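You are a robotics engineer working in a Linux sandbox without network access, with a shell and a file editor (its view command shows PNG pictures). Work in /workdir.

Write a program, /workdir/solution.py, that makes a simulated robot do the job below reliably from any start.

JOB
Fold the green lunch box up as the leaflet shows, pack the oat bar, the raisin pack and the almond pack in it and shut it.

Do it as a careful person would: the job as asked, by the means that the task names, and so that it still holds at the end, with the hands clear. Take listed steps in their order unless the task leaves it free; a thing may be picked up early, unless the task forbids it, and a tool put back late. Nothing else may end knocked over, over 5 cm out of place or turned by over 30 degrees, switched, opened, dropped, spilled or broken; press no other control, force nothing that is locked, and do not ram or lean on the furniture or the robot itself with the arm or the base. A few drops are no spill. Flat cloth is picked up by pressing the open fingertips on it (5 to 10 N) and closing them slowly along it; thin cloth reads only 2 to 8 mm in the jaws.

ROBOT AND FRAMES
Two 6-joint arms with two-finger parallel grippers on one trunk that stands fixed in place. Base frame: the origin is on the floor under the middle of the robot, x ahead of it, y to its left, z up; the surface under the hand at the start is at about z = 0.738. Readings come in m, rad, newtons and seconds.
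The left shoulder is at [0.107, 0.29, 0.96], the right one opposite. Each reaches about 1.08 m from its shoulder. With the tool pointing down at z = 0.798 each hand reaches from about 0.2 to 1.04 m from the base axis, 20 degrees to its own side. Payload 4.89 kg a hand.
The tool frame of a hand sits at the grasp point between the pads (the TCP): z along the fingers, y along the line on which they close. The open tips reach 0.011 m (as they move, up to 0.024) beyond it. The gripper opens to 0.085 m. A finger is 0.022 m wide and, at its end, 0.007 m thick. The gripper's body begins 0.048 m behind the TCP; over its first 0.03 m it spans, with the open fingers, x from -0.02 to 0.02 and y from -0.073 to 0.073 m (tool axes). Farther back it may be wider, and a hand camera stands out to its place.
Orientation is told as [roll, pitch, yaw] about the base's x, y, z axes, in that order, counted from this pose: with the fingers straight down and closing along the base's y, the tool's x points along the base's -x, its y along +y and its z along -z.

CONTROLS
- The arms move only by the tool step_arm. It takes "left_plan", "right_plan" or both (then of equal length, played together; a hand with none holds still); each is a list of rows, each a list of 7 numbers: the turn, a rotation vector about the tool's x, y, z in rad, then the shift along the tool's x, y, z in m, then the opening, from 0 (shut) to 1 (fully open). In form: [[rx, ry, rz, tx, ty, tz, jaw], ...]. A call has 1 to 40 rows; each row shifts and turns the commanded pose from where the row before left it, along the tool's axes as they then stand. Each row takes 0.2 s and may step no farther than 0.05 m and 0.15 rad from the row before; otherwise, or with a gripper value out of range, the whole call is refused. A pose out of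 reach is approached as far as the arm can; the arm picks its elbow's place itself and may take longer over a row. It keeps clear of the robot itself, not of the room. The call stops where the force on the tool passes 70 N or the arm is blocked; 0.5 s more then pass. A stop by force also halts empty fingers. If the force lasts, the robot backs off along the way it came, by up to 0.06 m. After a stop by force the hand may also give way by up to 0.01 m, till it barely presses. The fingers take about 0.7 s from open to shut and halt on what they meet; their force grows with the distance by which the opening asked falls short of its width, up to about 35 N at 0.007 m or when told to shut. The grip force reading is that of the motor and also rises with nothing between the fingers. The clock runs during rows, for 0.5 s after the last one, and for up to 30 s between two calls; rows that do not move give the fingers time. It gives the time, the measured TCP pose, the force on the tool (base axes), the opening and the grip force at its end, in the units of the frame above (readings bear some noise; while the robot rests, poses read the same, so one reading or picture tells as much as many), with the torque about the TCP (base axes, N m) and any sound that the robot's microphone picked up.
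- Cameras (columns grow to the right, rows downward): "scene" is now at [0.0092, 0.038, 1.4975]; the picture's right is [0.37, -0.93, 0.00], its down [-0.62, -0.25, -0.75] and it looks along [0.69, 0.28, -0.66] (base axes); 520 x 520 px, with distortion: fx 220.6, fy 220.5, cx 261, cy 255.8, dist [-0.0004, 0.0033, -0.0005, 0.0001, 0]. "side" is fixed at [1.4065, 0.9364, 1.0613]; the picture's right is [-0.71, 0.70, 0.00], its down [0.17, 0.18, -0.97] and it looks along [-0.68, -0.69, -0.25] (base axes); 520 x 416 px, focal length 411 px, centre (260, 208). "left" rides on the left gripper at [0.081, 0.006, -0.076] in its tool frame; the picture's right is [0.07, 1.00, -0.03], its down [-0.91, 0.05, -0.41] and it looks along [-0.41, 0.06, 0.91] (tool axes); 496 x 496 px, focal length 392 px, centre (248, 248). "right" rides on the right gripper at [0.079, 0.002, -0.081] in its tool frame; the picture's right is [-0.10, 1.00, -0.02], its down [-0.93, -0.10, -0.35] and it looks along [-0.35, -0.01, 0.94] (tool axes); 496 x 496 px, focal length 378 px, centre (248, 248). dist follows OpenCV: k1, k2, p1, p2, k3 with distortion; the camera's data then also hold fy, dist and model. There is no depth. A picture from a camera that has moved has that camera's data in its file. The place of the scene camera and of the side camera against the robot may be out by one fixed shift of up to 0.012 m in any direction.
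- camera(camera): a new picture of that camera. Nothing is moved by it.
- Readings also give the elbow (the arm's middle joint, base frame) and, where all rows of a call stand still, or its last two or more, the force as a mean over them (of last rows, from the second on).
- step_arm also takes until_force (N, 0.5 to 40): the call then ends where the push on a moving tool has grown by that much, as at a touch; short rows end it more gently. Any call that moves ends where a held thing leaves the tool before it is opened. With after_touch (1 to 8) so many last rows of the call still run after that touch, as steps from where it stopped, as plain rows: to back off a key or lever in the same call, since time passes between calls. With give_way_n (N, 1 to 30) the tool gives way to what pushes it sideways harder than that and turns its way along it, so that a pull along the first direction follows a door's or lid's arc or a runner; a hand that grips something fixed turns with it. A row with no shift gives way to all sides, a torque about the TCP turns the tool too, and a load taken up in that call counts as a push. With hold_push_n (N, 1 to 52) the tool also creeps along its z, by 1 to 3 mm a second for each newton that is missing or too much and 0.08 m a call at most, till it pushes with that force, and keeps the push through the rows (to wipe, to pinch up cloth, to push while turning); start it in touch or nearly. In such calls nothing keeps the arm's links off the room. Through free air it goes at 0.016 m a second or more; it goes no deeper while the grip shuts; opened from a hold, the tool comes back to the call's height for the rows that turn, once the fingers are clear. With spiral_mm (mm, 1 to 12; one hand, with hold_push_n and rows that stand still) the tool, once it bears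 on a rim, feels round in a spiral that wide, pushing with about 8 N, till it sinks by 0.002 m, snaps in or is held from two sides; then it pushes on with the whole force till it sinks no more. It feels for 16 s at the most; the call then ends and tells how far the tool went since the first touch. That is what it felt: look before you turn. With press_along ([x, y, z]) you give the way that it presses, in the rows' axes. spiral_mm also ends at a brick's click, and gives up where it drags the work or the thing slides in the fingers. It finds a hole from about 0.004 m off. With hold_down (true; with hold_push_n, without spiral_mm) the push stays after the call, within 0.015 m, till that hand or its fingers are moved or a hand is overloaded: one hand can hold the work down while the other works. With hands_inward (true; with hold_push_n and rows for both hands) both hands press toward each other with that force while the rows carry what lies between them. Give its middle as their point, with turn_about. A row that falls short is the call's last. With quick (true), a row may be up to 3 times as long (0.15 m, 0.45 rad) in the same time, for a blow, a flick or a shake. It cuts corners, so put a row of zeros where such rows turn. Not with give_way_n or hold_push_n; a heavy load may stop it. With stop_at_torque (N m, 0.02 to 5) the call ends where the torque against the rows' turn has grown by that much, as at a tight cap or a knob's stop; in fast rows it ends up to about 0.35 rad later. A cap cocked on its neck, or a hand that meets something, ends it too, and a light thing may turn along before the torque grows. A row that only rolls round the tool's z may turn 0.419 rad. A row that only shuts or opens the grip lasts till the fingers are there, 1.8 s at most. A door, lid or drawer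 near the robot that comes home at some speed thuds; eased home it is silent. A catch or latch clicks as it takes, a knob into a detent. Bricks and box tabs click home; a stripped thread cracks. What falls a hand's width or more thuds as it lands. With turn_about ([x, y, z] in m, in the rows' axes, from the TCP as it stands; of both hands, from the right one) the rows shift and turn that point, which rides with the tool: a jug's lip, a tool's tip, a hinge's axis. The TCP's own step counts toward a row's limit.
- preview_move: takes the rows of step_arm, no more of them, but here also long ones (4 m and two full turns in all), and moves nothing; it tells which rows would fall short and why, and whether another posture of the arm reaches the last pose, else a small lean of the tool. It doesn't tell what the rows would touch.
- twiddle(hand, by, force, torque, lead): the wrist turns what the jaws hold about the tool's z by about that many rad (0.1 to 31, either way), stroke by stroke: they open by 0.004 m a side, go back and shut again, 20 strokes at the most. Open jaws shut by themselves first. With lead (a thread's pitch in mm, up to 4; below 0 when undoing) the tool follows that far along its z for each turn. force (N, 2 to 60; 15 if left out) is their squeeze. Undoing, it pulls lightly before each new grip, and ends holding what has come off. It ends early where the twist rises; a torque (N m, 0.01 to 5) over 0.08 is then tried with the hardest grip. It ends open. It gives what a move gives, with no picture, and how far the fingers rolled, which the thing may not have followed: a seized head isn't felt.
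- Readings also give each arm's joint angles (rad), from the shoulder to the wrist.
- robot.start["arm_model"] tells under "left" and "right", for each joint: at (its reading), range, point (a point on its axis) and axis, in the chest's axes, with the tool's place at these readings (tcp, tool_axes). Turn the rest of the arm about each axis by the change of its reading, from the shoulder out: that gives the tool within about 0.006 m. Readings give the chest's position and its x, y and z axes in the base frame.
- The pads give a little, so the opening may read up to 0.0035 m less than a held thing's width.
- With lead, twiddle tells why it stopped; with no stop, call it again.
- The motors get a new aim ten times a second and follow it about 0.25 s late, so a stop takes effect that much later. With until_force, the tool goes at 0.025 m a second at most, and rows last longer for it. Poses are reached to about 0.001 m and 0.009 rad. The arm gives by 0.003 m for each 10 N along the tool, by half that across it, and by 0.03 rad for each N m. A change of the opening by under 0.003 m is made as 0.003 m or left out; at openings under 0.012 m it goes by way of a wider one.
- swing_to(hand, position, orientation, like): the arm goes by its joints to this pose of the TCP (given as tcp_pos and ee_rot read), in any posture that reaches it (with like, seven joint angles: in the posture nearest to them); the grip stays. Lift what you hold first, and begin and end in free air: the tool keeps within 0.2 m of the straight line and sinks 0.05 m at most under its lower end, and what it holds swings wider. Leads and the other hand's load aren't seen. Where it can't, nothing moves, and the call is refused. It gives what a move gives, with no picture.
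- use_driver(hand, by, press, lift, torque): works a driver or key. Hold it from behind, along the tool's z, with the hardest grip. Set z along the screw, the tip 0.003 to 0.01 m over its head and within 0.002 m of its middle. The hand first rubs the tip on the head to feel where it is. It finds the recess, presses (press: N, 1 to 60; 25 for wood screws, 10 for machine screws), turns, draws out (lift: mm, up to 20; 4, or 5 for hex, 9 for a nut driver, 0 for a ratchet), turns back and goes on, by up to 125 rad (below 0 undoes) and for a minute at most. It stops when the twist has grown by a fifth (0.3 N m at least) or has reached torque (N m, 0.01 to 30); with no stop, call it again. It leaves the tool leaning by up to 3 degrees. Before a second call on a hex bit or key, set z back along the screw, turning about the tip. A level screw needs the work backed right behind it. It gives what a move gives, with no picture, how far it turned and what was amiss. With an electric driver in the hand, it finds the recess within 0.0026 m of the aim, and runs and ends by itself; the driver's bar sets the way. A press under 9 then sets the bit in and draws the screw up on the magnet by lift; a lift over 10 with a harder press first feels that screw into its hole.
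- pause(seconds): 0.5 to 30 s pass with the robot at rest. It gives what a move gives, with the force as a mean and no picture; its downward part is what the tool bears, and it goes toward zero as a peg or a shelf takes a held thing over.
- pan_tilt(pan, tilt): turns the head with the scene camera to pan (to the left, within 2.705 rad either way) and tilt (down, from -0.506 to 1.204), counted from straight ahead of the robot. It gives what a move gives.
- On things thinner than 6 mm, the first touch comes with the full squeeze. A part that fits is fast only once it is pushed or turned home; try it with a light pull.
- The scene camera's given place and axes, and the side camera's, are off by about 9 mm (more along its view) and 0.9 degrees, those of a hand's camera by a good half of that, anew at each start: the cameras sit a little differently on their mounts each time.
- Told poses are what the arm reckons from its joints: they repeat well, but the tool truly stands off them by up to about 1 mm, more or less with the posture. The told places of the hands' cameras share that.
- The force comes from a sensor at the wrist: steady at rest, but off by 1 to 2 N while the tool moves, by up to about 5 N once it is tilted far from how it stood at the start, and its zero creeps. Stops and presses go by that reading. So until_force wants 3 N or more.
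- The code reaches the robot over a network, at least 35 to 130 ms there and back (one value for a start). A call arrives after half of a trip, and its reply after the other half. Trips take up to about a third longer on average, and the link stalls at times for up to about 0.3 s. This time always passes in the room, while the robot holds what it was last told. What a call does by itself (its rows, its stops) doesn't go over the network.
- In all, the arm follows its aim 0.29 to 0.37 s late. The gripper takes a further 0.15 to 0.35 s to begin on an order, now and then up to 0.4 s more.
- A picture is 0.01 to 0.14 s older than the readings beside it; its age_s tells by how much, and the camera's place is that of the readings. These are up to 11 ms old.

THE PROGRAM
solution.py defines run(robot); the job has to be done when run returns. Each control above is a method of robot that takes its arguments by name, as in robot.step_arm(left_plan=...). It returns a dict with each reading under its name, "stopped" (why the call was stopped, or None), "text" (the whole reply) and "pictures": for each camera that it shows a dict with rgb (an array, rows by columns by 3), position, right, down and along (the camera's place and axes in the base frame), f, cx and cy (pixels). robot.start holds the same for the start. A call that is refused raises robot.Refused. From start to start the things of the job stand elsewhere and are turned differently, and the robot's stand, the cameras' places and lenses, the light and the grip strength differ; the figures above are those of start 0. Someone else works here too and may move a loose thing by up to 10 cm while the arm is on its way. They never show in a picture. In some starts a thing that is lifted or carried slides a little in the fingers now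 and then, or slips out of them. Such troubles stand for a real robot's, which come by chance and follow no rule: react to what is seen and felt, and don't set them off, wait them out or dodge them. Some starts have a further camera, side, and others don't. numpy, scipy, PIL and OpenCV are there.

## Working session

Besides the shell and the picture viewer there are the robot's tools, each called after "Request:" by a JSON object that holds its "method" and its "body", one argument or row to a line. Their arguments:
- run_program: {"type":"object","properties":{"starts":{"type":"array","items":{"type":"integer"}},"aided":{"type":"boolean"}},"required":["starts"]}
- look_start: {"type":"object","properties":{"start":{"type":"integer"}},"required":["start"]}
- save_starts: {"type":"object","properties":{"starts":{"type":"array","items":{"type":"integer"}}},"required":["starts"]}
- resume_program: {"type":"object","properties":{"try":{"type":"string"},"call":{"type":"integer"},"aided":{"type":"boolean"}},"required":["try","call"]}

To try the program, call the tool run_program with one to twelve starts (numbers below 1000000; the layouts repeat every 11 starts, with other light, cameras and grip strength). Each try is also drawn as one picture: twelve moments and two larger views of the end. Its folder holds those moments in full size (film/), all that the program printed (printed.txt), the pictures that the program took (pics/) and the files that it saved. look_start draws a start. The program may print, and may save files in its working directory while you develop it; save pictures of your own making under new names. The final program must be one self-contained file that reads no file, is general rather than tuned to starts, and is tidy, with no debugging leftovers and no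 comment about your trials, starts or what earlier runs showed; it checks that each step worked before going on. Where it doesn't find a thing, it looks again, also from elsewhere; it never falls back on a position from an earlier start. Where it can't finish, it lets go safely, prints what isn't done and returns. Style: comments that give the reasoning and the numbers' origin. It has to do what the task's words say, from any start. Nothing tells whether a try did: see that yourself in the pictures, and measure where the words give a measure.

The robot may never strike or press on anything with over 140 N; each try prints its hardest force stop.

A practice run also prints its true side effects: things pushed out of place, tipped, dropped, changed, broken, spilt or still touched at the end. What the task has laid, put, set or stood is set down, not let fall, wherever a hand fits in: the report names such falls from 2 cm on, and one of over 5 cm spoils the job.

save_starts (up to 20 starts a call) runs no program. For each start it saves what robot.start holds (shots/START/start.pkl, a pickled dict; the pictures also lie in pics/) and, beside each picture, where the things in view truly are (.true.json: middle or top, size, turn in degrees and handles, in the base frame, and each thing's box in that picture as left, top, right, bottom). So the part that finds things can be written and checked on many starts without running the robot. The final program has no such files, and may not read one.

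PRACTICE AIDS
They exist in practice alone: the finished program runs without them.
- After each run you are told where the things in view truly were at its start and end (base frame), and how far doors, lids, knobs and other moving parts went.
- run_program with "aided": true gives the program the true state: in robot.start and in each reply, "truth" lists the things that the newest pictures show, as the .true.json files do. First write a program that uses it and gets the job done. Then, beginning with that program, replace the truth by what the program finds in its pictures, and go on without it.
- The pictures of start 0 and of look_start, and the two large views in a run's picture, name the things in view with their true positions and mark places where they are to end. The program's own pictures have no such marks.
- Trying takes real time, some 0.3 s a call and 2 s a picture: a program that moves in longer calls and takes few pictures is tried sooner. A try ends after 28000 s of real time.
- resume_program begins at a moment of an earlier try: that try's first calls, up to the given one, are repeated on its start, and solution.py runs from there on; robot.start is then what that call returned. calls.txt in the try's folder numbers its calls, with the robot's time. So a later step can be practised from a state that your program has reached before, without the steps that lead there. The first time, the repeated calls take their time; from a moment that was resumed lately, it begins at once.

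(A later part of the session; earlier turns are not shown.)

```bash
cd /workdir && cat src/85_snacks.py src/90_run.py
```

```text
# ---------------------------------------------------------------- handling the snacks

def snack_outline(name, sighting):
    half = np.array([SNACKS[name].length, SNACKS[name].width, 0]) * sighting.scale / 2
    return sighting.place(half * [(1, 1, 0), (1, -1, 0), (-1, -1, 0), (-1, 1, 0)])


def spot_snack(bench, name, views):
    """The best sighting of a snack on the table, anywhere in these views."""
    best = None
    for view in views:
        eye, along = view.camera.p, view.camera.R[:, 2]
        sighting = find_snack(view, name, eye + along * (bench.height + SNACK_HEIGHT - eye[2]) / along[2], 380)
        if sighting and (not best or sighting.score > best.score):
            best = sighting
        if best and best.score > 0.9:
            break
    return best


def search_snack(bench, name):
    """Search the whole table anew. The fingers hide a part of each picture, so the hands turn one way, then the other."""
    for camera in (Y, -Y):
        sighting = spot_snack(bench, name, bench.survey(480, camera))
        if sighting:
            return sighting
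    raise Setback(f"the {name} is nowhere to be seen")


def sight_in_box(bench, name, hand):
    """Look for a snack in the open box, on its floor or on another snack."""
    box = bench.box.place
    view = bench.shoot(hand, box([15 * hand, -70, 370]), box([0, 0, 0]), -box.R[:, 1])
    sightings = [find_snack(view, name, box(Z * (CARD + layer * SNACK_HEIGHT)), 70) for layer in (1, 2)]
    return min(filter(None, sightings), key=lambda sighting: abs(sighting.scale - bench.snacks[name].scale), default=None)


def sight_snack(bench, name):
    """Look at a snack where it was last seen, else from higher up, else over the whole table."""
    near = bench.snacks[name].place.p
    hand = min(HANDS, key=lambda hand: np.linalg.norm(near - bench.room.shoulders[hand]))
    inward = (bench.room.shoulders[hand] - near) * [1, 1, 0]
    sighting = sight_in_box(bench, name, hand) if any(bench.box.angles.values()) and packed(bench, name) else None
    for distance in (380, 500):
        eye = near + distance * tilt(inward, np.interp(np.linalg.norm(inward), [700, 1050], [10, 40]))
        sighting = sighting or find_snack(bench.shoot(hand, eye, near, inward), name, near, distance / 2)
    bench.snacks[name] = sighting or search_snack(bench, name)


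def grip_on(lean):
    """The hand on a snack, in the snack's frame: across it, 9 mm down its sides, and leaning toward its -x."""
    return tip(-9 * Z, tilt(-X, lean), -X, 40).opened(None)


def ways_round(place):
    """The snack's frame either way round, as far as the wrist (175 degrees from the arm's plane) can follow."""
    return [way for way in (place, place @ Frame(R=turn(Z, 180))) if abs(way.yaw) < 125]


def pick(bench, name, hand, place, lean):
    """Take hold of a snack; gives its frame."""
    arms, grip = bench.arms, grip_on(lean).opened(OPEN)
    bench.travel(hand, place @ grip.back(70))
    sighting = find_snack(bench.eyes.view(hand), name, place.p, 40)
    if not sighting:
        raise Setback(f"the {name} has been moved")
    seen = min(ways_round(sighting.place), key=lambda way: abs((place.inverse() @ way).yaw))
    if abs((place.inverse() @ seen).yaw) > 15:
        raise Setback(f"the {name} has been turned")
    width = SNACKS[name].width * sighting.scale
    grip = seen @ grip.opened(width + 26)
    arms.move(hand, [grip.back(30)] * 2)
    if arms.touch(hand, grip, 5):
        raise Setback(f"the fingers met something over the {name}")
    arms.move(hand, [grip.opened(width + 6)])
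    for jaw in span(width + 2, width - 10, by=3):          # by the jaws' smallest step, to squeeze the food least
        arms.move(hand, [grip.opened(jaw)] * 14)          # they may overshoot, and take 3 s to settle
        if arms.read(hand, "grasp_force") > 6 and arms.width(hand) > jaw + 1.5:
            return seen
    raise Setback(f"the fingers shut without the {name}")


def set_down(bench, hand, pose):
    """Lower the snack till it bears on something, and let it go."""
    arms = bench.arms
    arms.touch(hand, pose.moved(-4 * Z))
    pose = arms.aim[hand].opened(arms.width(hand) + 10)
    arms.move(hand, [pose] * 3 + [pose.back(30)], step=10)


def slide_way(*places):
    """The snack carried low through these places: 24 mm clear the other snacks, and a slip does no harm."""
    return [place.moved(24 * Z) for place in passage(places, 6)]


def carry(bench, name, hand, place, lean, way):
    """Pick a snack up, take it along a way of its own frames and set it down at the last."""
    grip = grip_on(lean)
    bench.make_way(hand, *(step.p for step in way))
    place = pick(bench, name, hand, place, lean)
    try:
        bench.arms.move(hand, [place.moved(24 * Z) @ grip] * 2 + [step @ grip for step in way[1:-1]], step=16, carrying=True)
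        set_down(bench, hand, way[-1] @ grip)
    finally:
        last = bench.arms.aim[hand] @ grip.inverse()
        bench.snacks[name] = bench.snacks[name]._replace(place=Frame([*last.p[:2], place.p[2]]))


def drag_snack(bench, name, hand, goal):
    """Draw a snack that can't be gripped where it lies under the fingertips. They reach farther if they lean away,
    and farther still if they go only 14 mm over its near edge."""
    arms, top = bench.arms, bench.snacks[name].place.p
    inward = unit((bench.room.shoulders[hand] - top) * [1, 1, 0])
    to_edge = 0.5 / np.max(np.abs(inward @ bench.snacks[name].place.R[:, :2]) / SNACKS[name][:2])
    poses = [tip(point + Z * 7 * np.sin(np.radians(lean)), tilt(inward, lean), side * np.cross(Z, inward))
             for point in (top, top + (to_edge - 14) * inward) for lean in range(0, 61, 5) for side in (-1, 1)]
    pose = max((pose for pose in poses if abs(heading(pose)) < 150),
               key=lambda pose: min(bench.room.spare(hand, pose.p, pose.R), 12))
    shift = (goal - top) * min(1, 180 / np.linalg.norm(goal - top))
    bench.travel_alone(hand, pose.back(60).moved(40 * Z).opened(OPEN), top + shift)
    sighting = find_snack(bench.eyes.view(hand), name, top, 30)
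    if not sighting or np.linalg.norm(sighting.place.p - top) > 12:
        raise Setback(f"the {name} has been moved")
    arms.move(hand, [pose.back(60).moved(40 * Z)] * 3 + [pose.moved(12 * Z)], step=20)
    touched = arms.touch(hand, pose.moved(-7 * Z))
    if not touched:
        raise Setback(f"the fingers missed the {name}")
    pose = touched.moved(-2.5 * Z)          # 5 N, which food bears without a dent
    arms.move(hand, [pose] * 2 + [pose.moved(shift)] * 2, step=12)
    bench.snacks[name] = sighting._replace(place=Frame(top + shift))


def shift_snack(bench, name, outlines, yaw, stuck, suits=lambda goal: True):
    """Move a snack to, or toward, the nearest spot that suits and is well clear of these outlines and all else."""
    room, table, grip = bench.room, bench.room.table, grip_on(0)
    spots = np.array([(x, y, bench.height + SNACK_HEIGHT) for x in range(330, 960, 15) for y in range(-600, 601, 15)])
    goals = [Frame(spot, turn(Z, yaw)) for spot in spots]
    others = [snack_outline(other, sighting) for other, sighting in bench.snacks.items() if other != name]
    free = np.min([table.at(table.to_edge, spots) - 50, table.at(table.distances(others), spots) - 70,
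                   table.at(table.distances(outlines), spots) - 65], 0)
    options = []
    for hand in HANDS:
        there = np.minimum(free, room.spare_at(goals, hand, [grip]) - 30).clip(None, 35)
        for place in ways_round(bench.snacks[name].place):
            here = room.spare_at([place], hand, [grip])[0]
            merit = there + min(here, 15) - 0.03 * np.linalg.norm(spots - place.p, axis=1) - 0.02 * abs(place.yaw - yaw)
            merit -= 0.08 * np.maximum(crossing(hand, spots), crossing(hand, place.p))
            options += [(merit[i], here, hand, place, goals[i]) for i in np.argsort(-merit)[:300]]
    options.sort(key=lambda option: -option[0])
    _, here, hand, place, goal = next((option for option in options if suits(option[-1])), options[0])
    if here > 0 and not stuck:
        carry(bench, name, hand, place, 0, slide_way(place, goal) + [goal])
    else:
        drag_snack(bench, name, hand, goal.p)


def handle_snack(bench, name, what, action, done):
    """Act and look till it is done. After two failures in a row the hand may have no room for its grip there, so the
    action is told that it is stuck, and drags the snack elsewhere."""
    failures = 0
    for _ in range(10):
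        if done():
            return
        try:
            action(failures % 3 == 2)
            failures = 0
        except Setback as setback:
            print(f"{what}: {setback}")
            failures += 1
        sight_snack(bench, name)
    if not done():
        raise Setback(f"could not {what}")


def clear_snacks(bench, places, margin):
    """Set those snacks aside that lie within the margin of the flat blank at any of these places."""
    table, outlines = bench.room.table, [panel for place in places for panel in footprint(place)]
    distances = table.distances(outlines)
    for name in SNACKS:
        handle_snack(bench, name, f"set the {name} aside",
                     lambda stuck: shift_snack(bench, name, outlines, places[-1].yaw + 90, stuck),
                     lambda: table.at(distances, snack_outline(name, bench.snacks[name])).min() > margin)


# ---------------------------------------------------------------- packing

def packed(bench, name):
    x, y, _ = np.abs(bench.box.place.inverse()(bench.snacks[name].place.p))
    return x < 80 and y < 50


def berth(bench, name, side):
    """Where a snack that comes from this side goes (box frame), and how the hand leans on it. The two packs lie
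    side by side, a finger apart, and are rolled inward so that the knuckles clear the side walls. The bar is too long
    to join them and goes on top, slanting so that the hand passes between the wing and the front wall."""
    if name == "oat bar":
        return Frame([-8 * side, 3, CARD + 2 * SNACK_HEIGHT], turn(Z, 90 + 60 * side)), 13
    for other in SNACKS:
        if other != name and packed(bench, other):
            side = -np.sign(bench.box.place.inverse()(bench.snacks[other].place.p)[0])
    x = SNACKS[name].width * bench.snacks[name].scale / 2 + 10
    return Frame([x * side, 2, CARD + SNACK_HEIGHT + 3], turn(Y, -10 * side) @ turn(Z, 90)), 22


Route = namedtuple("Route", "merit hand place lean way")


def route_in(bench, name, start):
    """The best route, if any, for a snack that lies at this place: low round the box to its front corner, over the
    wall there and in from under the flap."""
    box = bench.box.place
    x, y, z = box.inverse()(start.p)
    side = 1 if x > 0 else -1
    goal, lean = berth(bench, name, side)
    gates = ([(np.clip(x, -180, 180), -135)] if y < -135 else
             [(180 * side, np.clip(y, -45, 260))] * bool(abs(x) < 180) + [(180 * side, -45)])
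    gates = [Frame([*gate, z], turn(Z, goal.yaw)) for gate in gates]
    over = [gates[-1].moved(72 * Z)] + [Frame([goal.p[0], y, z], goal.R) for y, z in ((-42, 88), (-5, 82), (1, 50))]
    inside = [box @ step for step in over for _ in range(2)] + [box @ goal]
    routes, poses = [], [grip_on(lean), grip_on(lean).back(70).moved(100 * Z)]          # on the snack, and coming to it
    for hand in HANDS:
        for place in ways_round(start):
            way = slide_way(place, *(box @ gate for gate in gates))
            spare = min(bench.room.spare_at(way, hand, poses).min(), 135 - max(abs(step.yaw) for step in way))
            cost = 0.05 * abs(place.yaw - way[-1].yaw) + 0.08 * crossing(hand, [place.p, box.p]).max()
            if spare > 5:
                routes.append(Route(min(spare, 20) - cost, hand, place, lean, way + inside))
    return max(routes, key=lambda route: route.merit, default=None)


def pack_snack(bench, name, stuck):
    """Lay a snack in the box, or first bring it to where there is a route from."""
    room, box, start = bench.room, bench.box.place, bench.snacks[name].place
    outline = [box([(-93, -56, 0), (93, -56, 0), (93, 105, 0), (-93, 105, 0)])]          # with the lid leant back
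    room.to_box = room.table.distances(outline)

    def suits(goal):
        gaps = room.table.at(room.to_box, np.linspace(start.p, goal.p, 20))
        return np.linalg.norm(goal.p - start.p) > 60 and gaps.min() >= min(gaps[0], 65) and route_in(bench, name, goal)

    route = route_in(bench, name, start)
    if stuck or not route:
        return shift_snack(bench, name, outline, box.yaw + 90, stuck, suits)
    carry(bench, name, route.hand, route.place, route.lean, route.way)
    bench.arms.move(route.hand, [step @ grip_on(route.lean) for step in route.way[-4:-7:-2]])          # out as it came


def pack_snacks(bench):
    for name in SNACKS:
        sight_snack(bench, name)
        handle_snack(bench, name, f"pack the {name}", lambda stuck: pack_snack(bench, name, stuck),
                     lambda: packed(bench, name))
        bench.look()
    bench.room.to_box[:] = np.inf


# ---------------------------------------------------------------- the job

def take_stock(bench):
    """Find the blank, the table's height and extent, and the snacks."""
    views = spot_blank(bench)
    feel_height(bench)
    bench.room.table = table = Table(views, bench.height)
    for name in SNACKS:
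        bench.snacks[name] = spot_snack(bench, name, views) or search_snack(bench, name)
    table.find_top(footprint(table.find_blank().place) + [snack_outline(*snack) for snack in bench.snacks.items()])


def lay_out(bench):
    """Clear the way and slide the blank along it. Where room is short, it is set more closely once the cameras have
    been calibrated on it."""
    route, spare = choose_route(bench.room, bench.box.place)
    clear_snacks(bench, passage(route), 18)
    for place in route[1:]:
        slide_blank(bench, place, 25)
    bench.look(calibrate=True)
    slide_blank(bench, route[-1], max(spare, 8))
    for name in SNACKS:
        sight_snack(bench, name)
    clear_snacks(bench, [bench.box.place], 35)
    bench.look()


STEPS = [("look over the table", take_stock), ("lay the blank out", lay_out),
         ("fold the front and back wall up", fold_long_walls), ("fold the ears in", fold_ears),
         ("raise the side walls", raise_sides), ("roll the inner walls in", roll_sides),
         ("fold the lid's wings and flap", fold_lid), ("pack the snacks", pack_snacks), ("shut the lid", shut_lid)]


def run(robot):
    bench = Bench(robot)
    for number, (_, work) in enumerate(STEPS):
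        try:
            work(bench)
        except (Setback, robot.Refused) as reason:
            print(f"Giving up, as {reason}. Not done: {', '.join(what for what, _ in STEPS[number:])}.")
            break
    for hand in HANDS:
        with suppress(Setback, robot.Refused):
            bench.make_way(hand)
```

```bash
cd /workdir && cat src/10_base.py src/20_arms.py src/70_bench.py
```

```text
"""Fold the green lunch box, pack the three snacks in it and shut it.

Plan
  1. Survey the table with the hand cameras and choose a place where both arms reach round the box.
  2. Park the snacks that lie in the way and slide the flat blank to that place.
  3. Fold in the leaflet's order: front and back wall, four ears, side walls, inner walls rolled in till their
     tabs click, lid wings and tuck flap. The card weighs less than its creases resist, so one hand always
     holds it while the other folds.
  4. Lay the snacks in, tuck the lid in and press it home.
After every step both hand cameras look, and a model of the blank is fitted to their pictures. That tells where
the box now stands and how far each crease is folded, so a step that fell short is done again.

Lengths are in mm, angles in degrees and forces in N, except where the robot is called. The box frame has its
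origin on the table under the middle of the box's floor, y toward the lid and z up.
"""
from collections import namedtuple
from contextlib import contextmanager, suppress
from itertools import compress, groupby

import cv2
import numpy as np
from scipy.optimize import least_squares
from scipy.spatial.transform import Rotation

LEFT, RIGHT = -1, 1          # a hand goes by the sign of the box's x on its side
FRONT, BACK = -1, 1          # likewise the two long walls, by the sign of y
HANDS = {LEFT: "left", RIGHT: "right"}
X, Y, Z = np.eye(3)


class Setback(Exception):
    """A move or a check went wrong; the hands may still be on the work."""


# ---------------------------------------------------------------- geometry

def unit(v):
    return np.asarray(v, float) / np.linalg.norm(v)


def turn(axis, angle):
    return cv2.Rodrigues(np.radians(angle) * np.asarray(axis, float))[0]


def tilt(toward, angle):
    """The upright, leant by an angle toward a level direction."""
    return unit(toward) * np.sin(np.radians(angle)) + Z * np.cos(np.radians(angle))


def axes(z, x):
    """Axes with this z, and with x as near to the given one as can be."""
    y = unit(np.cross(z, x))
    return np.column_stack([np.cross(y, unit(z)), y, unit(z)])


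def span(*keys, by):
    """Numbers or rows that run through the keys in steps no longer than `by`."""
    values = [np.asarray(keys[0], float)]
    for key in keys[1:]:
        count = max(1, int(np.ceil(np.abs(key - values[-1]).max() / by)))
        values += list(np.linspace(values[-1], key, count + 1)[1:])
    return values


class Frame:
    """A place p and axes R. As the pose of a hand it also has the jaws' opening (None: as it is)."""

    def __init__(self, p=(0, 0, 0), R=np.eye(3), jaw=None):
        self.p, self.R, self.jaw = np.array(p, float), R, jaw

    def __call__(self, points):
        return np.asarray(points) @ self.R.T + self.p

    def __matmul__(self, other):
        return Frame(self(other.p), self.R @ other.R, other.jaw)

    def inverse(self):
        return Frame(-self.p @ self.R, self.R.T)

    def moved(self, shift):
        return Frame(self.p + shift, self.R, self.jaw)

    def back(self, distance):
        return self.moved(-distance * self.R[:, 2])

    def above(self, height):
        return self.moved(Z * max(0, height - self.p[2]))

    def opened(self, jaw):
        return Frame(self.p, self.R, jaw)

    @property
    def yaw(self):
        return np.degrees(np.arctan2(self.R[1, 0], self.R[0, 0]))


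# ---------------------------------------------------------------- the blank

CARD = 2.8          # thickness; the creases lie in the card's middle plane
Panel = namedtuple("Panel", "parent out crease outline")


def blank_panels():
    """The die cut, measured in close pictures of the flat blank. Each panel hangs on its parent by a crease that
    lies `crease` from the origin in the direction `out`, and folds upward."""
    def whole(half):
        return half + [(-x, y) for x, y in half[::-1]]

    panels = {
        "floor": Panel(None, None, None, whole([(90.7, -54), (90.7, 54)])),
        ("wall", FRONT): Panel("floor", -Y, 54, whole([(87.6, -54), (87.6, -108.5), (11, -108.5), (6, -99)])),
        ("wall", BACK): Panel("floor", Y, 54, whole([(87.6, 54), (87.6, 109)])),
        "lid": Panel(("wall", BACK), Y, 109, whole([(79.8, 109), (79.8, 213.6)])),
        "flap": Panel("lid", Y, 213.6, whole([(75, 213.6), (75, 246), (70, 257), (58, 263)]))}
    ear = [(87.6, 57), (135, 57), (138, 63), (138, 91), (113, 106), (87.6, 107)]
    wing = [(79.8, 111), (101, 121), (110, 131), (123, 150), (125.5, 158), (125.5, 190), (79.8, 207)]
    for side in HANDS:
        def add(name, parent, outline):
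            panels[name] = Panel(parent, side * X, outline[0][0], [(side * x, y) for x, y in outline])

        for end in (FRONT, BACK):
            add(("ear", side, end), ("wall", end), [(x, end * y) for x, y in ear])
        add(("outer", side), "floor", [(90.7, -55.5), (146, -55.5), (146, 55.5), (90.7, 55.5)])
        add(("rim", side), ("outer", side), [(146, -52), (152.5, -52), (152.5, 52), (146, 52)])
        add(("inner", side), ("rim", side), [(152.5, -51.5), (206.5, -48), (206.5, 48), (152.5, 51.5)])
        add(("wing", side), "lid", wing)
    return panels


PANELS = blank_panels()


def folded(angles):
    """For each panel, the frame that takes its points on the flat blank to where these folds put them."""
    frames = {"floor": Frame()}
    for name, panel in PANELS.items():
        if panel.parent:
            pivot = panel.out * panel.crease + Z * CARD / 2
            R = turn([panel.out[1], -panel.out[0], 0], angles.get(name, 0))
            frames[name] = frames[panel.parent] @ Frame(pivot - R @ pivot, R)
    return frames


def corners(name, z=CARD):
    return np.array([(x, y, z) for x, y in PANELS[name].outline])


# ---------------------------------------------------------------- the arms

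OPEN = 85.0


def tip_length(jaw):
    """How far the fingertips stand beyond the TCP: they swing on 57.5 mm links, from 11 open to 24 shut."""
    return np.sqrt(57.5 ** 2 - (jaw / 2 - 5.6) ** 2) - 33.1


def tip(point, up=Z, camera=-Y, jaw=0, finger=(0, 0, 0), edge=0):
    """The pose that has the fingertips at a point, the wrist toward `up` and the camera toward `camera`. With
    `finger`, the point is on the pad of the finger on that side; `edge` shifts it across the pad."""
    R = axes(-np.asarray(up, float), camera)
    return Frame(point - R @ [edge, np.sign(R[:, 1] @ finger) * jaw / 2, tip_length(jaw)], R, jaw)


class Arms:
    """Turns lists of poses in the base frame into the rows of step_arm."""

    def __init__(self, robot):
        self.robot, self.reply, self.clicks = robot, robot.pause(seconds=0.5), 0
        self.aim = {hand: self.pose(hand).opened(min(OPEN, self.width(hand))) for hand in HANDS}

    def read(self, hand, what):
        return np.array(self.reply[f"{HANDS[hand]}_{what}"])

    def pose(self, hand):
        R = Rotation.from_euler("xyz", self.read(hand, "ee_rot")).as_matrix()
        return Frame(1000 * self.read(hand, "tcp_pos"), R @ np.diag([-1, 1, -1]))

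    def width(self, hand):
        return 1000 * float(self.read(hand, "gripper_width"))

    def resync(self, hand):
        """After a stop or a press the robot counts its rows from where the hand really is."""
        self.aim[hand] = self.pose(hand).opened(self.aim[hand].jaw)

    def wait(self, seconds):
        while seconds >= 0.5:
            self.reply = self.robot.pause(seconds=float(min(seconds, 30)))
            seconds -= 30

    def steps(self, hand, poses, step):
        """The way through the poses in rows of at most `step` mm and 8 degrees."""
        way = [self.aim[hand]]
        for pose in poses:
            last = way[-1]
            spin = Rotation.from_matrix(last.R.T @ pose.R).as_rotvec(degrees=True)
            count = int(max(np.linalg.norm(pose.p - last.p) / step, np.linalg.norm(spin) / 8)) + 1
            jaw = last.jaw if pose.jaw is None else pose.jaw
            way += [Frame(last.p + (pose.p - last.p) * part, last.R @ turn(spin, part), jaw)
                    for part in np.arange(1, count + 1) / count]
        return way[1:]

    def row(self, hand, pose):
        change, self.aim[hand] = self.aim[hand].inverse() @ pose, pose
        return np.r_[Rotation.from_matrix(change.R).as_rotvec(), change.p / 1000, np.clip(pose.jaw / OPEN, 0, 1)].tolist()

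    def move(self, hand, poses, **options):
        return self.move_together({hand: poses}, **options)

    def move_together(self, poses, step=30, carrying=False, **options):
        """Take each hand through its poses. Returns whether a touch asked for by until_force ended the move."""
        ways = {hand: self.steps(hand, poses[hand], step) for hand in poses}
        done, count, repeats = 0, max(map(len, ways.values())), 0
        while done < count:
            plans = {HANDS[hand] + "_plan": [self.row(hand, way[min(i, len(way) - 1)]) for i in range(count)[done:done + 40]]
                     for hand, way in ways.items()}
            self.reply = self.robot.step_arm(**plans, **options)
            text, stopped = self.reply["text"], self.reply["stopped"]
            self.clicks += text.count("click")
            if not stopped and "out of reach" not in text:
                done += 40
                continue
            for hand in ways:
                self.resync(hand)
            if "held thing left" in text:
                if carrying or repeats == 6:
                    raise Setback("it slipped out of the fingers")
                # Also told when card slides off a finger, as it is meant to: carry on from that row.
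                done += int(text.split("stopped in row ")[1].split()[0].strip(":")) - 1
                repeats += 1
            elif stopped and "until_force" in options:
                return True
            else:
                raise Setback(f"the arm stopped: {stopped or 'out of reach'}")
        return False

    def touch(self, hand, pose, force=3):
        """Creep toward a pose; gives the pose of the touch, or None if nothing was met."""
        return self.aim[hand] if self.move(hand, [pose], step=2, until_force=force) else None

    def press(self, hand, force, poses=None):
        """Bear straight down with this force, and go on doing so after the call."""
        self.move(hand, poses or [self.aim[hand]] * 6, step=10, hold_push_n=force, hold_down=True,
                  press_along=(-self.aim[hand].R[2]).tolist())

    def ease(self, hand):
        """End a press. The arm has given by up to 20 mm, so the aim is known again only after rising by more."""
        self.resync(hand)
        self.move(hand, [self.aim[hand].moved(22 * Z)] * 2, step=12)
        self.resync(hand)


# ---------------------------------------------------------------- moving about and looking

class Bench:
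    """The robot at its table, and what it knows of the things there."""

    def __init__(self, robot):
        self.arms = Arms(robot)
        self.eyes, self.room = Eyes(robot, self.arms), Room(robot.start)
        self.height = 738          # the task's figure, good to 10 mm, till the blank has been touched
        self.box, self.locked, self.snacks = None, set(), {}

    def within_reach(self, hand, pose):
        inward = unit((self.room.shoulders[hand] - pose.p) * [1, 1, 0])
        while self.room.reach(hand, pose.p, pose.R) < 5:
            pose = pose.moved(5 * inward)
        return pose

    def travel(self, hand, pose, level=LEVEL):
        """Up, across and down to a pose. The wrist can't turn all round, so wide turns go by the mean heading."""
        start = self.arms.aim[hand]
        way = [end.above(self.height + level) for end in (start, pose)]
        if abs(heading(start) - heading(pose)) > 120:
            way.insert(1, Frame((way[0].p + way[1].p) / 2, turn(Z, (heading(start) + heading(pose)) / 2) @ DOWN))
        # The hand follows late and so cuts corners: each corner is given twice.
        self.arms.move(hand, [self.within_reach(hand, corner) for corner in way for _ in range(2)] + [pose] * 2, step=45)

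    def hop(self, hand, pose):
        """Travel from one pose at the box to another, given in the box frame."""
        self.travel(hand, self.box.place @ pose, OVER_BOX)

    def make_way(self, hand, *points):
        """Send the other hand clear of where this one is or goes."""
        pose = Frame(aside(hand, crossing(hand, [self.arms.aim[hand].p, *points]).max(), self.height), DOWN, OPEN)
        if np.linalg.norm(self.arms.aim[-hand].p - pose.p) > 30:
            self.travel(-hand, pose)

    def travel_alone(self, hand, pose, *later):
        self.make_way(hand, pose.p, *later)
        self.travel(hand, pose)

    def shoot(self, hand, eye, target, camera=-X):
        """A picture by one hand, while the other rests."""
        self.travel_alone(hand, self.within_reach(hand, self.eyes.pose(hand, eye, target, camera)))
        return self.eyes.view(hand)

    def survey(self, height, camera=-X):
        """Views of the whole table from above, some 120 mm apart, so that the wood looks alike in neighbours."""
        near = [(x, y, 120, 1) for x, y in ((400, 70), (480, 160), (390, 240), (470, 330))]
        far = [(x, y, 230, 1.4) for x, y in ((590, 300), (660, 200), (600, 100))]
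        return [self.shoot(hand, (x, -hand * y, self.height + height), (x + ahead, -hand * y * out, self.height), camera)
                for hand in HANDS for x, y, ahead, out in near + far]

    def lookout(self, hand, number=0):
        return self.within_reach(hand, self.box.place @ lookout(hand, number))

    def lock(self, *panels):
        """The tabs hold these panels square, so they need no more measuring."""
        self.locked.update(panels)
        self.box.angles.update(dict.fromkeys(panels, 90))

    def views_of_box(self, lookouts):
        arms, views = self.arms, []
        # The hand that is farther across leaves first. One at the box stays low, under the other arm's elbow.
        for hand in sorted(HANDS, key=lambda hand: hand * self.box.place.inverse()(arms.aim[hand].p)[0]):
            way = self.lookout(hand).p - arms.aim[hand].p
            if np.linalg.norm(way) > 20:
                self.travel(hand, self.lookout(hand), OVER_BOX if np.linalg.norm(way[:2]) < 240 else LEVEL)
        for number in lookouts:
            arms.move_together({hand: [self.lookout(hand, number)] * 2 for hand in HANDS}, step=45)
            views += [self.eyes.view(hand) for hand in HANDS]
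        return views

    def look(self, expected=None, calibrate=False):
        """Measure the box from four sides, and once more with views from farther off if it matches badly (snacks
        in it cost 0.17). `expected` has the angles that the last step should have left."""
        bent = [name for name, angle in self.box.angles.items() if angle and name not in self.locked]
        for lookouts, enough in (((3, 2, 1, 0) if calibrate else (1, 0), 0.75), ((2, 1, 0), 0.65)):
            self.box, quality = fit_box(self.views_of_box(lookouts), self.box, bent, expected, calibrate)
            if quality > enough:
                return
        raise Setback("the box isn't where or how it should be")

    def check_place(self, hand):
        box, _ = fit_box([self.eyes.view(hand)], self.box)
        shift = self.box.place.inverse() @ box.place
        if np.linalg.norm(shift.p) > 10 or abs(shift.yaw) > 4:
            raise Setback("the box has been moved")

    def arrive(self, hand, pose):
        """Travel to a pose at the box, and see on the way that nobody has moved the box since the last look."""
        self.hop(hand, pose.back(25).moved(60 * Z).opened(OPEN))
        self.check_place(hand)
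        self.arms.move(hand, [self.box.place @ pose.back(25).moved(25 * Z)] * 4 + [self.box.place @ pose], step=20)
```

```bash
cd /workdir && cat src/30_eyes.py; cat dev/hook.py dev/resume.py dev/mk.sh; ls runs | tail -30; ls runs/064_start147 runs/064_start147/pics | head -150
```

```text
# ---------------------------------------------------------------- the cameras

def blur(image, sigma):
    return cv2.GaussianBlur(image, (0, 0), sigma)


def paint(image, outline, value=1):
    """Fill a polygon whose corners are given to a fraction of a pixel."""
    return cv2.fillPoly(image, [np.round(np.clip(outline, -9999, 9999) * 16).astype(np.int32)], value, shift=4)


class View:
    """A hand camera's picture, with the means to compare it with things in the base frame."""

    def __init__(self, picture, hand, tool, errors):
        self.hand, self.errors = hand, errors
        R = np.column_stack([picture["right"], picture["down"], picture["along"]])
        self.told = Frame(1000 * np.array(picture["position"]), Rotation.from_matrix(R).as_matrix())
        self.K = np.array([[picture["f"], 0, picture["cx"] - 0.5],
                           [0, picture.get("fy", picture["f"]), picture["cy"] - 0.5], [0, 0, 1]])
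        rgb = cv2.undistort(np.array(picture["rgb"]), self.K, np.array(picture.get("dist", np.zeros(5)), float))
        # In logarithms, light and shade add the same to all channels; the 12 keeps dark pixels' grain down.
        self.log = np.log(rgb.astype(np.float32) + 12)
        self.green = self.log[..., 1] - self.log[..., 0]
        self.free = np.ones(rgb.shape[:2], np.float32)          # 0 where the hand's own open fingers are
        finger = np.array([(x, y, z) for x in (-14, 14) for y, z in ((37, 15), (56, 15), (76, -42), (37, -42))])
        palm = [(x, y, -45) for x in (-24, 24) for y in (-45, 45)]
        for part in (finger, finger * [1, -1, 1], palm):
            paint(self.free, cv2.convexHull(self.pixels(tool(part)).astype(np.float32))[:, 0], 0)

    @property
    def camera(self):
        return self.told @ self.errors[self.hand]

    def pixels(self, points):
        rays = self.camera.inverse()(points) @ self.K.T
        return rays[..., :2] / np.maximum(rays[..., 2:], 1)

    def from_above(self, image, plane, size, cell):
        """The image as it lies on a frame's xy plane; columns run along x and rows along y from its origin."""
        plane = self.camera.inverse() @ plane
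        H = self.K @ np.column_stack([cell * plane.R[:, 0], cell * plane.R[:, 1], plane.p])
        return cv2.warpPerspective(image, H, size, flags=cv2.INTER_LINEAR | cv2.WARP_INVERSE_MAP)


class Eyes:
    """The two hand cameras. `errors` is how each truly sits against its told place, once that is measured."""

    def __init__(self, robot, arms):
        self.robot, self.arms, self.errors = robot, arms, {hand: Frame() for hand in HANDS}
        self.mounts = {hand: arms.pose(hand).inverse() @ self.view(hand).told for hand in HANDS}

    def view(self, hand):
        picture = self.robot.camera(camera=HANDS[hand])["pictures"][HANDS[hand]]
        return View(picture, hand, self.arms.pose(hand), self.errors)

    def pose(self, hand, eye, target, camera):
        """The hand's pose from which its camera, on the side `camera` of the hand, looks from eye at target."""
        along = np.subtract(target, eye)
        return (Frame(eye, axes(along, np.cross(along, camera))) @ self.mounts[hand].inverse()).opened(OPEN)


# ---------------------------------------------------------------- finding the snacks

# Mean sizes (they vary by 8 %), the letters' share of the width, and the wrapper's colour against its white print.
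Snack = namedtuple("Snack", "length width letters colour")
SNACKS = {"almond pack": Snack(70, 42, 0.21, (0.25, 0.55, 0.58)),
          "raisin pack": Snack(58, 40, 0.24, (0.48, 0.30, 0.62)),
          "oat bar": Snack(90, 34, 0.34, (0.95, 0.56, 0.26))}
SNACK_HEIGHT = 16
Sighting = namedtuple("Sighting", "place scale score")          # place: the top's middle, x along the length


def smear(image):
    """Blur a label along its length till its letters run into one band."""
    return cv2.GaussianBlur(image, (0, 0), sigmaX=2, sigmaY=0.8)


def label(snack):
    """Masks, 2 mm a pixel, of the wrapper, the white print (the name over a stripe), a 4 mm margin of
    surroundings, and a sheen that grows along the wrapper."""
    u, v = np.meshgrid((np.arange(-16, 4 * snack.length + 16) + 0.5) / (4 * snack.length) - 0.5,
                       (np.arange(-16, 4 * snack.width + 16) + 0.5) / (4 * snack.width) - 0.5)
    top = (abs(u) < 0.5) & (abs(v) < 0.5)
    white = top * (abs(v + 0.28) < 0.07) + 0.45 * (abs(u) < 0.41) * (abs(v - 0.12) < snack.letters / 2)
    masks = blur(np.dstack([top - white, white, ~top, top * u]).astype(np.float32), 3)
    return smear(cv2.resize(masks, None, fx=1 / 8, fy=1 / 8, interpolation=cv2.INTER_AREA))


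def find_snack(view, name, near, radius):
    """The best sighting of a snack whose top is level with `near` and within the radius of it, or None.
    Colour alone won't do, as the oat bar can have the wood's: the print's pattern is searched for at all turns,
    and the wrapper's hue is then judged against the print, which takes the camera's colour cast out."""
    snack = SNACKS[name]
    masks = label(snack)
    shape = masks.shape[1::-1]
    middle = np.array([shape[0] - 1, shape[1] - 1, 0.0])
    hue = unit(np.log(snack.colour) - np.log(snack.colour).mean())
    # The print is both lighter and paler than the wrapper, which sets it off from shadows and gaps in the wood.
    cues = np.dstack([view.log[..., np.argmin(snack.colour)], view.log @ -hue, view.free]).astype(np.float32)
    pattern = masks[3:-3, 4:-4, 1]
    cells, peaks = int(radius + snack.length / 2), []

    def window(image):
        mean = cv2.blur(image, pattern.shape[::-1], anchor=(0, 0))
        return mean[:1 - pattern.shape[0], :1 - pattern.shape[1]]

    for yaw in range(0, 360, 6):
        plane = Frame(near, turn(Z, yaw)) @ Frame([-cells, -cells, 0])
        *flats, free = cv2.split(smear(view.from_above(cues, plane, (cells, cells), 2)))
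        match = sum(cv2.matchTemplate(flat, pattern, cv2.TM_CCOEFF)
                    / np.sqrt(window(flat * flat) - window(flat) ** 2 + grain ** 2)
                    for flat, grain in zip(flats, (0.08, 0.03))) / (2 * pattern.size * pattern.std())
        _, peak, _, corner = cv2.minMaxLoc(match * (window(free) > 0.9))
        peaks.append((peak, plane @ Frame(2 * np.array([*corner, 0]) + middle - [8, 6, 0])))

    def compare(place, scale):
        patch = view.from_above(view.log, place @ Frame(-scale * middle), shape, 2 * scale)
        patch = smear(np.exp(patch)).reshape(-1, 3)
        colours = np.linalg.lstsq(masks.reshape(-1, 4), patch, rcond=None)[0]
        weight = 1 - 0.7 * masks[..., 2].reshape(-1, 1)          # the surroundings need not be of one colour
        rest = weight * (patch - masks.reshape(-1, 4) @ colours)
        return rest.ravel() / (np.linalg.norm(weight * (patch - patch.mean(0))) + 1), np.log(colours.clip(5))

    # Wood and print can match by chance with a misfit of 0.38, and the wider the search, the likelier that is.
    sightings, limit = [], 0.4 if radius < 100 else 0.3
    for peak, guess in sorted(peaks, key=lambda entry: -entry[0])[:8]:
        def adjusted(v):
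            return guess @ Frame([v[0] - 100, v[1] - 100, 0], turn(Z, v[2] - 100)), v[3] / 100

        if peak > 0.4:
            # Shift, turn and per cent of size are all counted from 100, which makes the solver probe by 0.5.
            best = least_squares(lambda v: compare(*adjusted(v))[0], [100.0] * 4, bounds=(85, 115),
                                 diff_step=0.005, max_nfev=15).x
            rest, colours = compare(*adjusted(best))
            tint = colours[0] - colours[1]
            if rest @ rest < limit and tint.mean() < -0.2 and tint @ hue > max(0.12, 0.8 * np.sqrt(3) * tint.std()):
                sightings.append(Sighting(*adjusted(best), 1 - rest @ rest))
    return max(sightings, key=lambda sighting: sighting.score, default=None)




# ======== dev hook
import pickle, time, sys, traceback, builtins
np.set_printoptions(precision=1, suppress=True, linewidth=200)
OPT = dict(truth=False, upto=99, state=None, verbose=False)
def log(*a): open('log.txt', 'a').write(' '.join(str(x) for x in a) + '\n')
def print(*a): log('!!', *a)
def tname(n):
    if isinstance(n, str): return {'lid': 'lid', 'flap': 'tuck flap'}[n]
    if n[0] == 'wall': return ('front', 'back')[n[1] > 0] + ' wall'
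    return HANDS[n[1]] + ' ' + (('front', 'back')[n[2] > 0] + ' ear' if n[0] == 'ear' else dict(outer='outer wall', rim='wall top', inner='inner wall', wing='lid wing')[n[0]])
def margins(room, g): return ' '.join(w.__name__[:-5] + ':%d,%d' % tuple(room.spare_for([g], h, w)[0] for h in HANDS) for w in (ear_work, side_work, roll_work, wing_work, flap_work, back_work, push_work, front_work, lid_work, tuck_work)) + ' look:' + ','.join('%d' % min(room.spare_at([g], h, [lookout(h, n)], lookout(-h, n))[0] for h in HANDS) for n in range(4))
def short(n): return ''.join(w[0] for w in tname(n).split())
class Spy:
    def __init__(s, robot):
        s.rb, s.T, s.n, s.fresh, s.t = robot, {}, 0, set(), 0; s.Refused = robot.Refused; s.start = robot.start; s.note(robot.start)
    def note(s, r):
        t = r.get('truth'); t = t['things'] if isinstance(t, dict) else t
        for x in t or []: s.T[x['name']] = x; s.fresh.add(x['name'])
        s.t = r.get('time', s.t)
    def __getattr__(s, k):
        def call(**kw):
            r = getattr(s.rb, k)(**kw); s.n += 1; s.note(r)
            ex = [l[:110] for l in r['text'].split('\n') if ('heard' in l or 'out of reach' in l or 'stopped' in l and 'until_force' not in kw and ('held thing' not in l or OPT['verbose']))]
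            if ex: log('   >>', s.n, ex)
            return r
        return call
DUMP = []
_vi = View.__init__
def vi(s, p, hand, tool, errors):
    _vi(s, p, hand, tool, errors); s.raw = ({**{k: v for k, v in p.items() if k != 'rgb'}, 'png': cv2.imencode('.png', np.array(p['rgb']))[1]}, hand, (tool.p, tool.R))
View.__init__ = vi
def true_box(z):
    b = SPY.T.get('green lunch box')
    return b and Box(Frame([1000 * b['centre'][0], 1000 * b['centre'][1], z], turn(Z, b['yaw'])), {n: SPY.T.get('green lunch box ' + tname(n), {}).get('now', 0) if n != 'floor' else 0 for n in PANELS})
def flatbox(b): return b and (b.place.p, b.place.yaw, b.angles)
_fit = fit_box
def fit_box(views, box, loose=(), expected=None, calibrate=False):
    t0 = time.process_time(); er = {h: (e.p, e.R) for h, e in views[0].errors.items()}
    b, q = _fit(views, box, loose, expected, calibrate); t = true_box(b.place.p[2])
    DUMP.append(dict(n=SPY.n, views=[v.raw for v in views], box=flatbox(box), loose=loose, expected=expected, calibrate=calibrate, errors=er, true=flatbox(t), got=flatbox(b), q=q))
    d = (t or box).place.inverse() @ b.place; m = box.place.inverse() @ b.place
    if len(views) > 3 or t and np.linalg.norm(d.p) > (13 if len(views) > 1 else 5) or OPT['verbose']:
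        ang = ' '.join(f"{short(n)}={b.angles[n]:.0f}" + (f"/{t.angles[n]:.0f}" if t else '') for n in PANELS if n != 'floor' and len(views) > 3 and (n in (expected or {}) or n[0] not in ('rim', 'inner') and (abs(b.angles[n] - (t or box).angles[n]) > 7 or abs(b.angles[n] - box.angles[n]) > 9)))
        log(f"{SPY.n} fit{len(views)} q{q:.2f} mv {m.p[0]:.0f},{m.p[1]:.0f},{m.yaw:.0f}" + (f" err {d.p[0]:.0f},{d.p[1]:.0f},{d.yaw:.0f}" if t else ''), ang)
    if OPT['truth'] and t and len(views) > 3:
        b = Box(b.place, {n: t.angles[n] if (n in loose or n in (expected or {})) else b.angles[n] for n in PANELS})
    return b, q
_choose = choose_route
def choose_route(room, start):
    rt = _choose(room, start); g = rt[0][-1]; log('place', len(rt[0]), int(rt[1]), g.p, round(g.yaw), margins(room, g), SPY.T.get('green lunch box', {}).get('foot_top_z')); return rt
_top = Table.find_top
def top(s, known):
    pickle.dump(dict(views=[v.raw for v in s.views], height=s.plane.p[2], known=known, box=flatbox(BENCH.box), start={k: SPY.start[k] for k in ('chest position', 'arm_model')}), open('survey.pkl', 'wb')); _top(s, known)
Table.find_top = top
_ss = sight_snack
def sight_snack(bench, name):
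    _ss(bench, name); g = bench.snacks[name]; t = SPY.T.get(name); b = bench.box.place.inverse() @ g.place
    log(SPY.n, name[:3], 'box %.0f,%.0f,%.0f yaw %.0f s%.2f q%.2f' % (*b.p, b.yaw, g.scale, g.score), 'err %.0f,%.0f' % tuple(g.place.p[:2] - 1000 * np.array(t['centre'][:2])) + f" tilt {t['tilt']}" if t else '')
_pick = pick
def pick(bench, name, hand, place, lean):
    r = _pick(bench, name, hand, place, lean); a = bench.arms; log(SPY.n, 'pick', HANDS[hand], 'jaw %.1f w %.1f F %.0f' % (a.aim[hand].jaw, a.width(hand), a.read(hand, 'grasp_force')), SPY.T.get(name, {}).get('size', '')); return r
_bi = Bench.__init__
def bi(s, robot):
    global BENCH; BENCH = s; _bi(s, robot)
Bench.__init__ = bi
_run = run
def run(robot):
    global SPY; SPY = Spy(robot); del STEPS[OPT['upto']:]; t0 = time.time()
    try: _run(SPY)
    except Exception: log(traceback.format_exc()[-900:])
    finally: pickle.dump(DUMP, open('fits.pkl', 'wb')); log('end', SPY.n, 'calls', SPY.t, 's; real', int(time.time() - t0), 'cpu', int(time.process_time()))


# ======== dev: rebuild the bench of an earlier try at a call
def rebench(robot, run, call):
    global SPY; SPY = Spy(robot)
    S = pickle.load(open(f'/workdir/runs/{run}/survey.pkl', 'rb')); F = pickle.load(open(f'/workdir/runs/{run}/fits.pkl', 'rb'))
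    SPY.start = {**robot.start, **S['start']}; b = Bench(SPY); b.height = S['height']
    f = [f for f in F if f['n'] <= call and len(f['views']) > 1][-1]
    b.box = Box(Frame(f['got'][0], turn(Z, f['got'][1])), f['got'][2])
    b.eyes.errors.update({h: Frame(*e) for h, e in f['errors'].items()})
    er = {h: Frame() for h in HANDS}
    b.room.table = Table([View({**p, 'rgb': cv2.imdecode(p['png'], 1)}, h, Frame(*t), er) for p, h, t in S['views']], b.height); _top(b.room.table, S['known'])
    return b
def ang(*names): return ' '.join('%s=%.0f' % (short(n), SPY.T.get('green lunch box ' + tname(n), {}).get('now', -99)) for n in names)
def tipat(b, h):
    p = b.box.place.inverse() @ b.arms.pose(h); return p(Z * tip_length(b.arms.width(h)))
def force(b, h): return b.arms.read(h, 'force') @ b.box.place.R
def boxerr(b): t = b.box.place.inverse() @ true_box(b.height).place; return '%.0f,%.0f' % tuple(t.p[:2])
def trace(b, hand, stroke, names, every=4, travel=True):
    if travel: b.hop(hand, stroke[0])
    i = 0
    for moving, part in groupby(stroke, lambda item: isinstance(item, Frame)):
        part = list(part)
        if not moving: b.arms.wait(sum(part)); log('w', force(b, hand), ang(*names)); continue
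        k = 0
        while k < len(part):
            n = every(i) if callable(every) else every
            b.arms.move(hand, [b.box.place @ p for p in part[k:k + n]]); i += len(part[k:k + n]); k += n
            log(i, tipat(b, hand).round(), force(b, hand), ang(*names), boxerr(b))
#!/bin/bash
# no args: final program. Otherwise: with the dev hook and these options, e.g. mk.sh "truth=True,upto=3" [extra files]
cat /workdir/src/*.py > /workdir/solution.py
if [ $# -gt 0 ]; then cat /workdir/dev/hook.py >> /workdir/solution.py; echo "OPT.update($1)" >> /workdir/solution.py; shift; [ $# -gt 0 ] && cat "$@" >> /workdir/solution.py; fi
python3 -m py_compile /workdir/solution.py
057_start102
058_start102
059_start102
060_start102
061_start102
062_start113
063_start120
063_start121
063_start122
063_start123
063_start124
063_start125
063_start126
063_start127
063_start128
063_start129
063_start130
063_start135
064_start140
064_start141
064_start142
064_start143
064_start144
064_start145
064_start146
064_start147
064_start148
064_start149
064_start150
064_start156
runs/064_start147:
calls.txt
film
film.png
pics
printed.txt
solution.py

runs/064_start147/pics:
000_left.json
000_left.png
000_right.json
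000_right.png
000_scene.json
000_scene.png
000_side.json
000_side.png
002_left.json
002_left.png
003_right.json
003_right.png
007_left.json
007_left.png
010_left.json
010_left.png
012_left.json
012_left.png
014_left.json
014_left.png
017_left.json
017_left.png
019_left.json
019_left.png
021_left.json
021_left.png
025_right.json
025_right.png
028_right.json
028_right.png
030_right.json
030_right.png
032_right.json
032_right.png
035_right.json
035_right.png
037_right.json
037_right.png
039_right.json
039_right.png
046_left.json
046_left.png
049_left.json
049_left.png
052_left.json
052_left.png
066_left.json
066_left.png
070_right.json
070_right.png
092_right.json
092_right.png
101_left.json
101_left.png
103_left.json
103_left.png
110_left.json
110_left.png
112_left.json
112_left.png
120_left.json
120_left.png
122_left.json
122_left.png
129_left.json
129_left.png
131_left.json
131_left.png
138_left.json
138_left.png
141_left.json
141_left.png
149_left.json
149_left.png
151_left.json
151_left.png
156_left.json
156_left.png
157_right.json
157_right.png
159_left.json
159_left.png
160_right.json
160_right.png
162_left.json
162_left.png
163_right.json
163_right.png
165_left.json
165_left.png
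166_right.json
166_right.png
175_right.json
175_right.png
177_right.json
177_right.png
180_left.json
180_left.png
182_left.json
182_left.png
186_right.json
186_right.png
190_left.json
190_left.png
191_right.json
191_right.png
193_left.json
193_left.png
194_right.json
194_right.png
197_right.json
197_right.png
202_left.json
202_left.png
213_left.json
213_left.png
214_right.json
214_right.png
216_left.json
216_left.png
217_right.json
217_right.png
220_right.json
220_right.png
225_left.json
225_left.png
236_left.json
236_left.png
237_right.json
237_right.png
239_left.json
239_left.png
240_right.json
240_right.png
243_right.json
243_right.png
248_left.json
248_left.png
259_left.json
259_left.png
260_right.json
```

```bash
cd /workdir && cat runs/064_start147/printed.txt; wc -l runs/064_start147/calls.txt; sed -n 45,100p runs/064_start147/calls.txt | cut -c1-160; tail -75 runs/064_start147/calls.txt | cut -c1-120
```

```text
set the almond pack aside: the fingers shut without the almond pack
637 runs/064_start147/calls.txt
45 90.2 s step_arm
46 93.8 s step_arm
47 97.3 s step_arm
48 100.8 s step_arm
49 104.3 s step_arm
50 107.8 s step_arm
51 111.7 s step_arm
52 111.8 s camera
53 115.9 s step_arm
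54 121.2 s step_arm
55 121.2 s camera
56 122.6 s step_arm
57 126.5 s step_arm
58 128.1 s step_arm
59 132.0 s step_arm
60 135.5 s step_arm
61 137.8 s step_arm
62 139.5 s step_arm
63 141.7 s step_arm
64 143.4 s step_arm
65 147.3 s step_arm
66 153.4 s step_arm
67 156.9 s step_arm
68 159.2 s step_arm
69 161.7 s step_arm
70 165.4 s step_arm
71 165.5 s camera
72 169.1 s step_arm
73 174.0 s step_arm
74 175.5 s step_arm
75 183.4 s step_arm
76 184.4 s step_arm
77 187.9 s step_arm
78 188.0 s camera
79 190.5 s step_arm
80 190.6 s camera
81 195.2 s step_arm
82 196.8 s step_arm
83 204.7 s step_arm
84 205.7 s step_arm
85 209.2 s step_arm
86 209.3 s camera
87 211.8 s step_arm
88 211.9 s camera
89 216.5 s step_arm
90 218.0 s step_arm
91 226.0 s step_arm
92 227.2 s step_arm
93 230.7 s step_arm
94 230.7 s camera
95 233.3 s step_arm
96 233.3 s camera
97 237.9 s step_arm
98 239.5 s step_arm
99 247.4 s step_arm
100 248.4 s step_arm
563 1500.9 s camera
564 1502.3 s step_arm
565 1506.0 s step_arm
566 1507.3 s step_arm
567 1511.3 s step_arm
568 1514.8 s step_arm
569 1518.3 s step_arm
570 1527.0 s step_arm
571 1533.9 s step_arm
572 1538.0 s step_arm
573 1540.5 s step_arm
574 1542.0 s step_arm
575 1546.9 s step_arm
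576 1550.8 s step_arm
577 1550.9 s camera
578 1555.3 s step_arm
579 1559.0 s step_arm
580 1561.7 s step_arm
581 1561.8 s camera
582 1561.9 s camera
583 1564.7 s step_arm
584 1564.8 s camera
585 1564.9 s camera
586 1570.8 s step_arm
587 1575.1 s step_arm
588 1575.2 s camera
589 1579.4 s step_arm
590 1579.5 s camera
591 1580.9 s step_arm
592 1584.6 s step_arm
593 1585.9 s step_arm
594 1589.4 s step_arm
595 1593.0 s step_arm
596 1596.5 s step_arm
597 1600.2 s step_arm
598 1608.9 s step_arm
599 1610.4 s step_arm
600 1612.8 s step_arm
601 1615.2 s step_arm
602 1616.5 s step_arm
603 1621.4 s step_arm
604 1621.5 s camera
605 1625.9 s step_arm
606 1629.6 s step_arm
607 1632.3 s step_arm
608 1632.4 s camera
609 1632.4 s camera
610 1635.2 s step_arm
611 1635.2 s camera
612 1635.3 s camera
613 1640.3 s step_arm
614 1640.4 s camera
615 1643.1 s step_arm
616 1644.2 s step_arm
617 1646.8 s step_arm
618 1648.8 s step_arm
619 1648.9 s camera
620 1652.2 s step_arm
621 1658.3 s step_arm
622 1659.4 s pause
623 1667.9 s step_arm
624 1669.7 s step_arm
625 1673.2 s step_arm
626 1674.2 s step_arm
627 1675.1 s step_arm
628 1676.6 s step_arm
629 1679.5 s step_arm
630 1682.2 s step_arm
631 1682.3 s camera
632 1682.3 s camera
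633 1685.2 s step_arm
634 1685.3 s camera
635 1685.4 s camera
636 1692.1 s step_arm
637 1695.8 s step_arm
```

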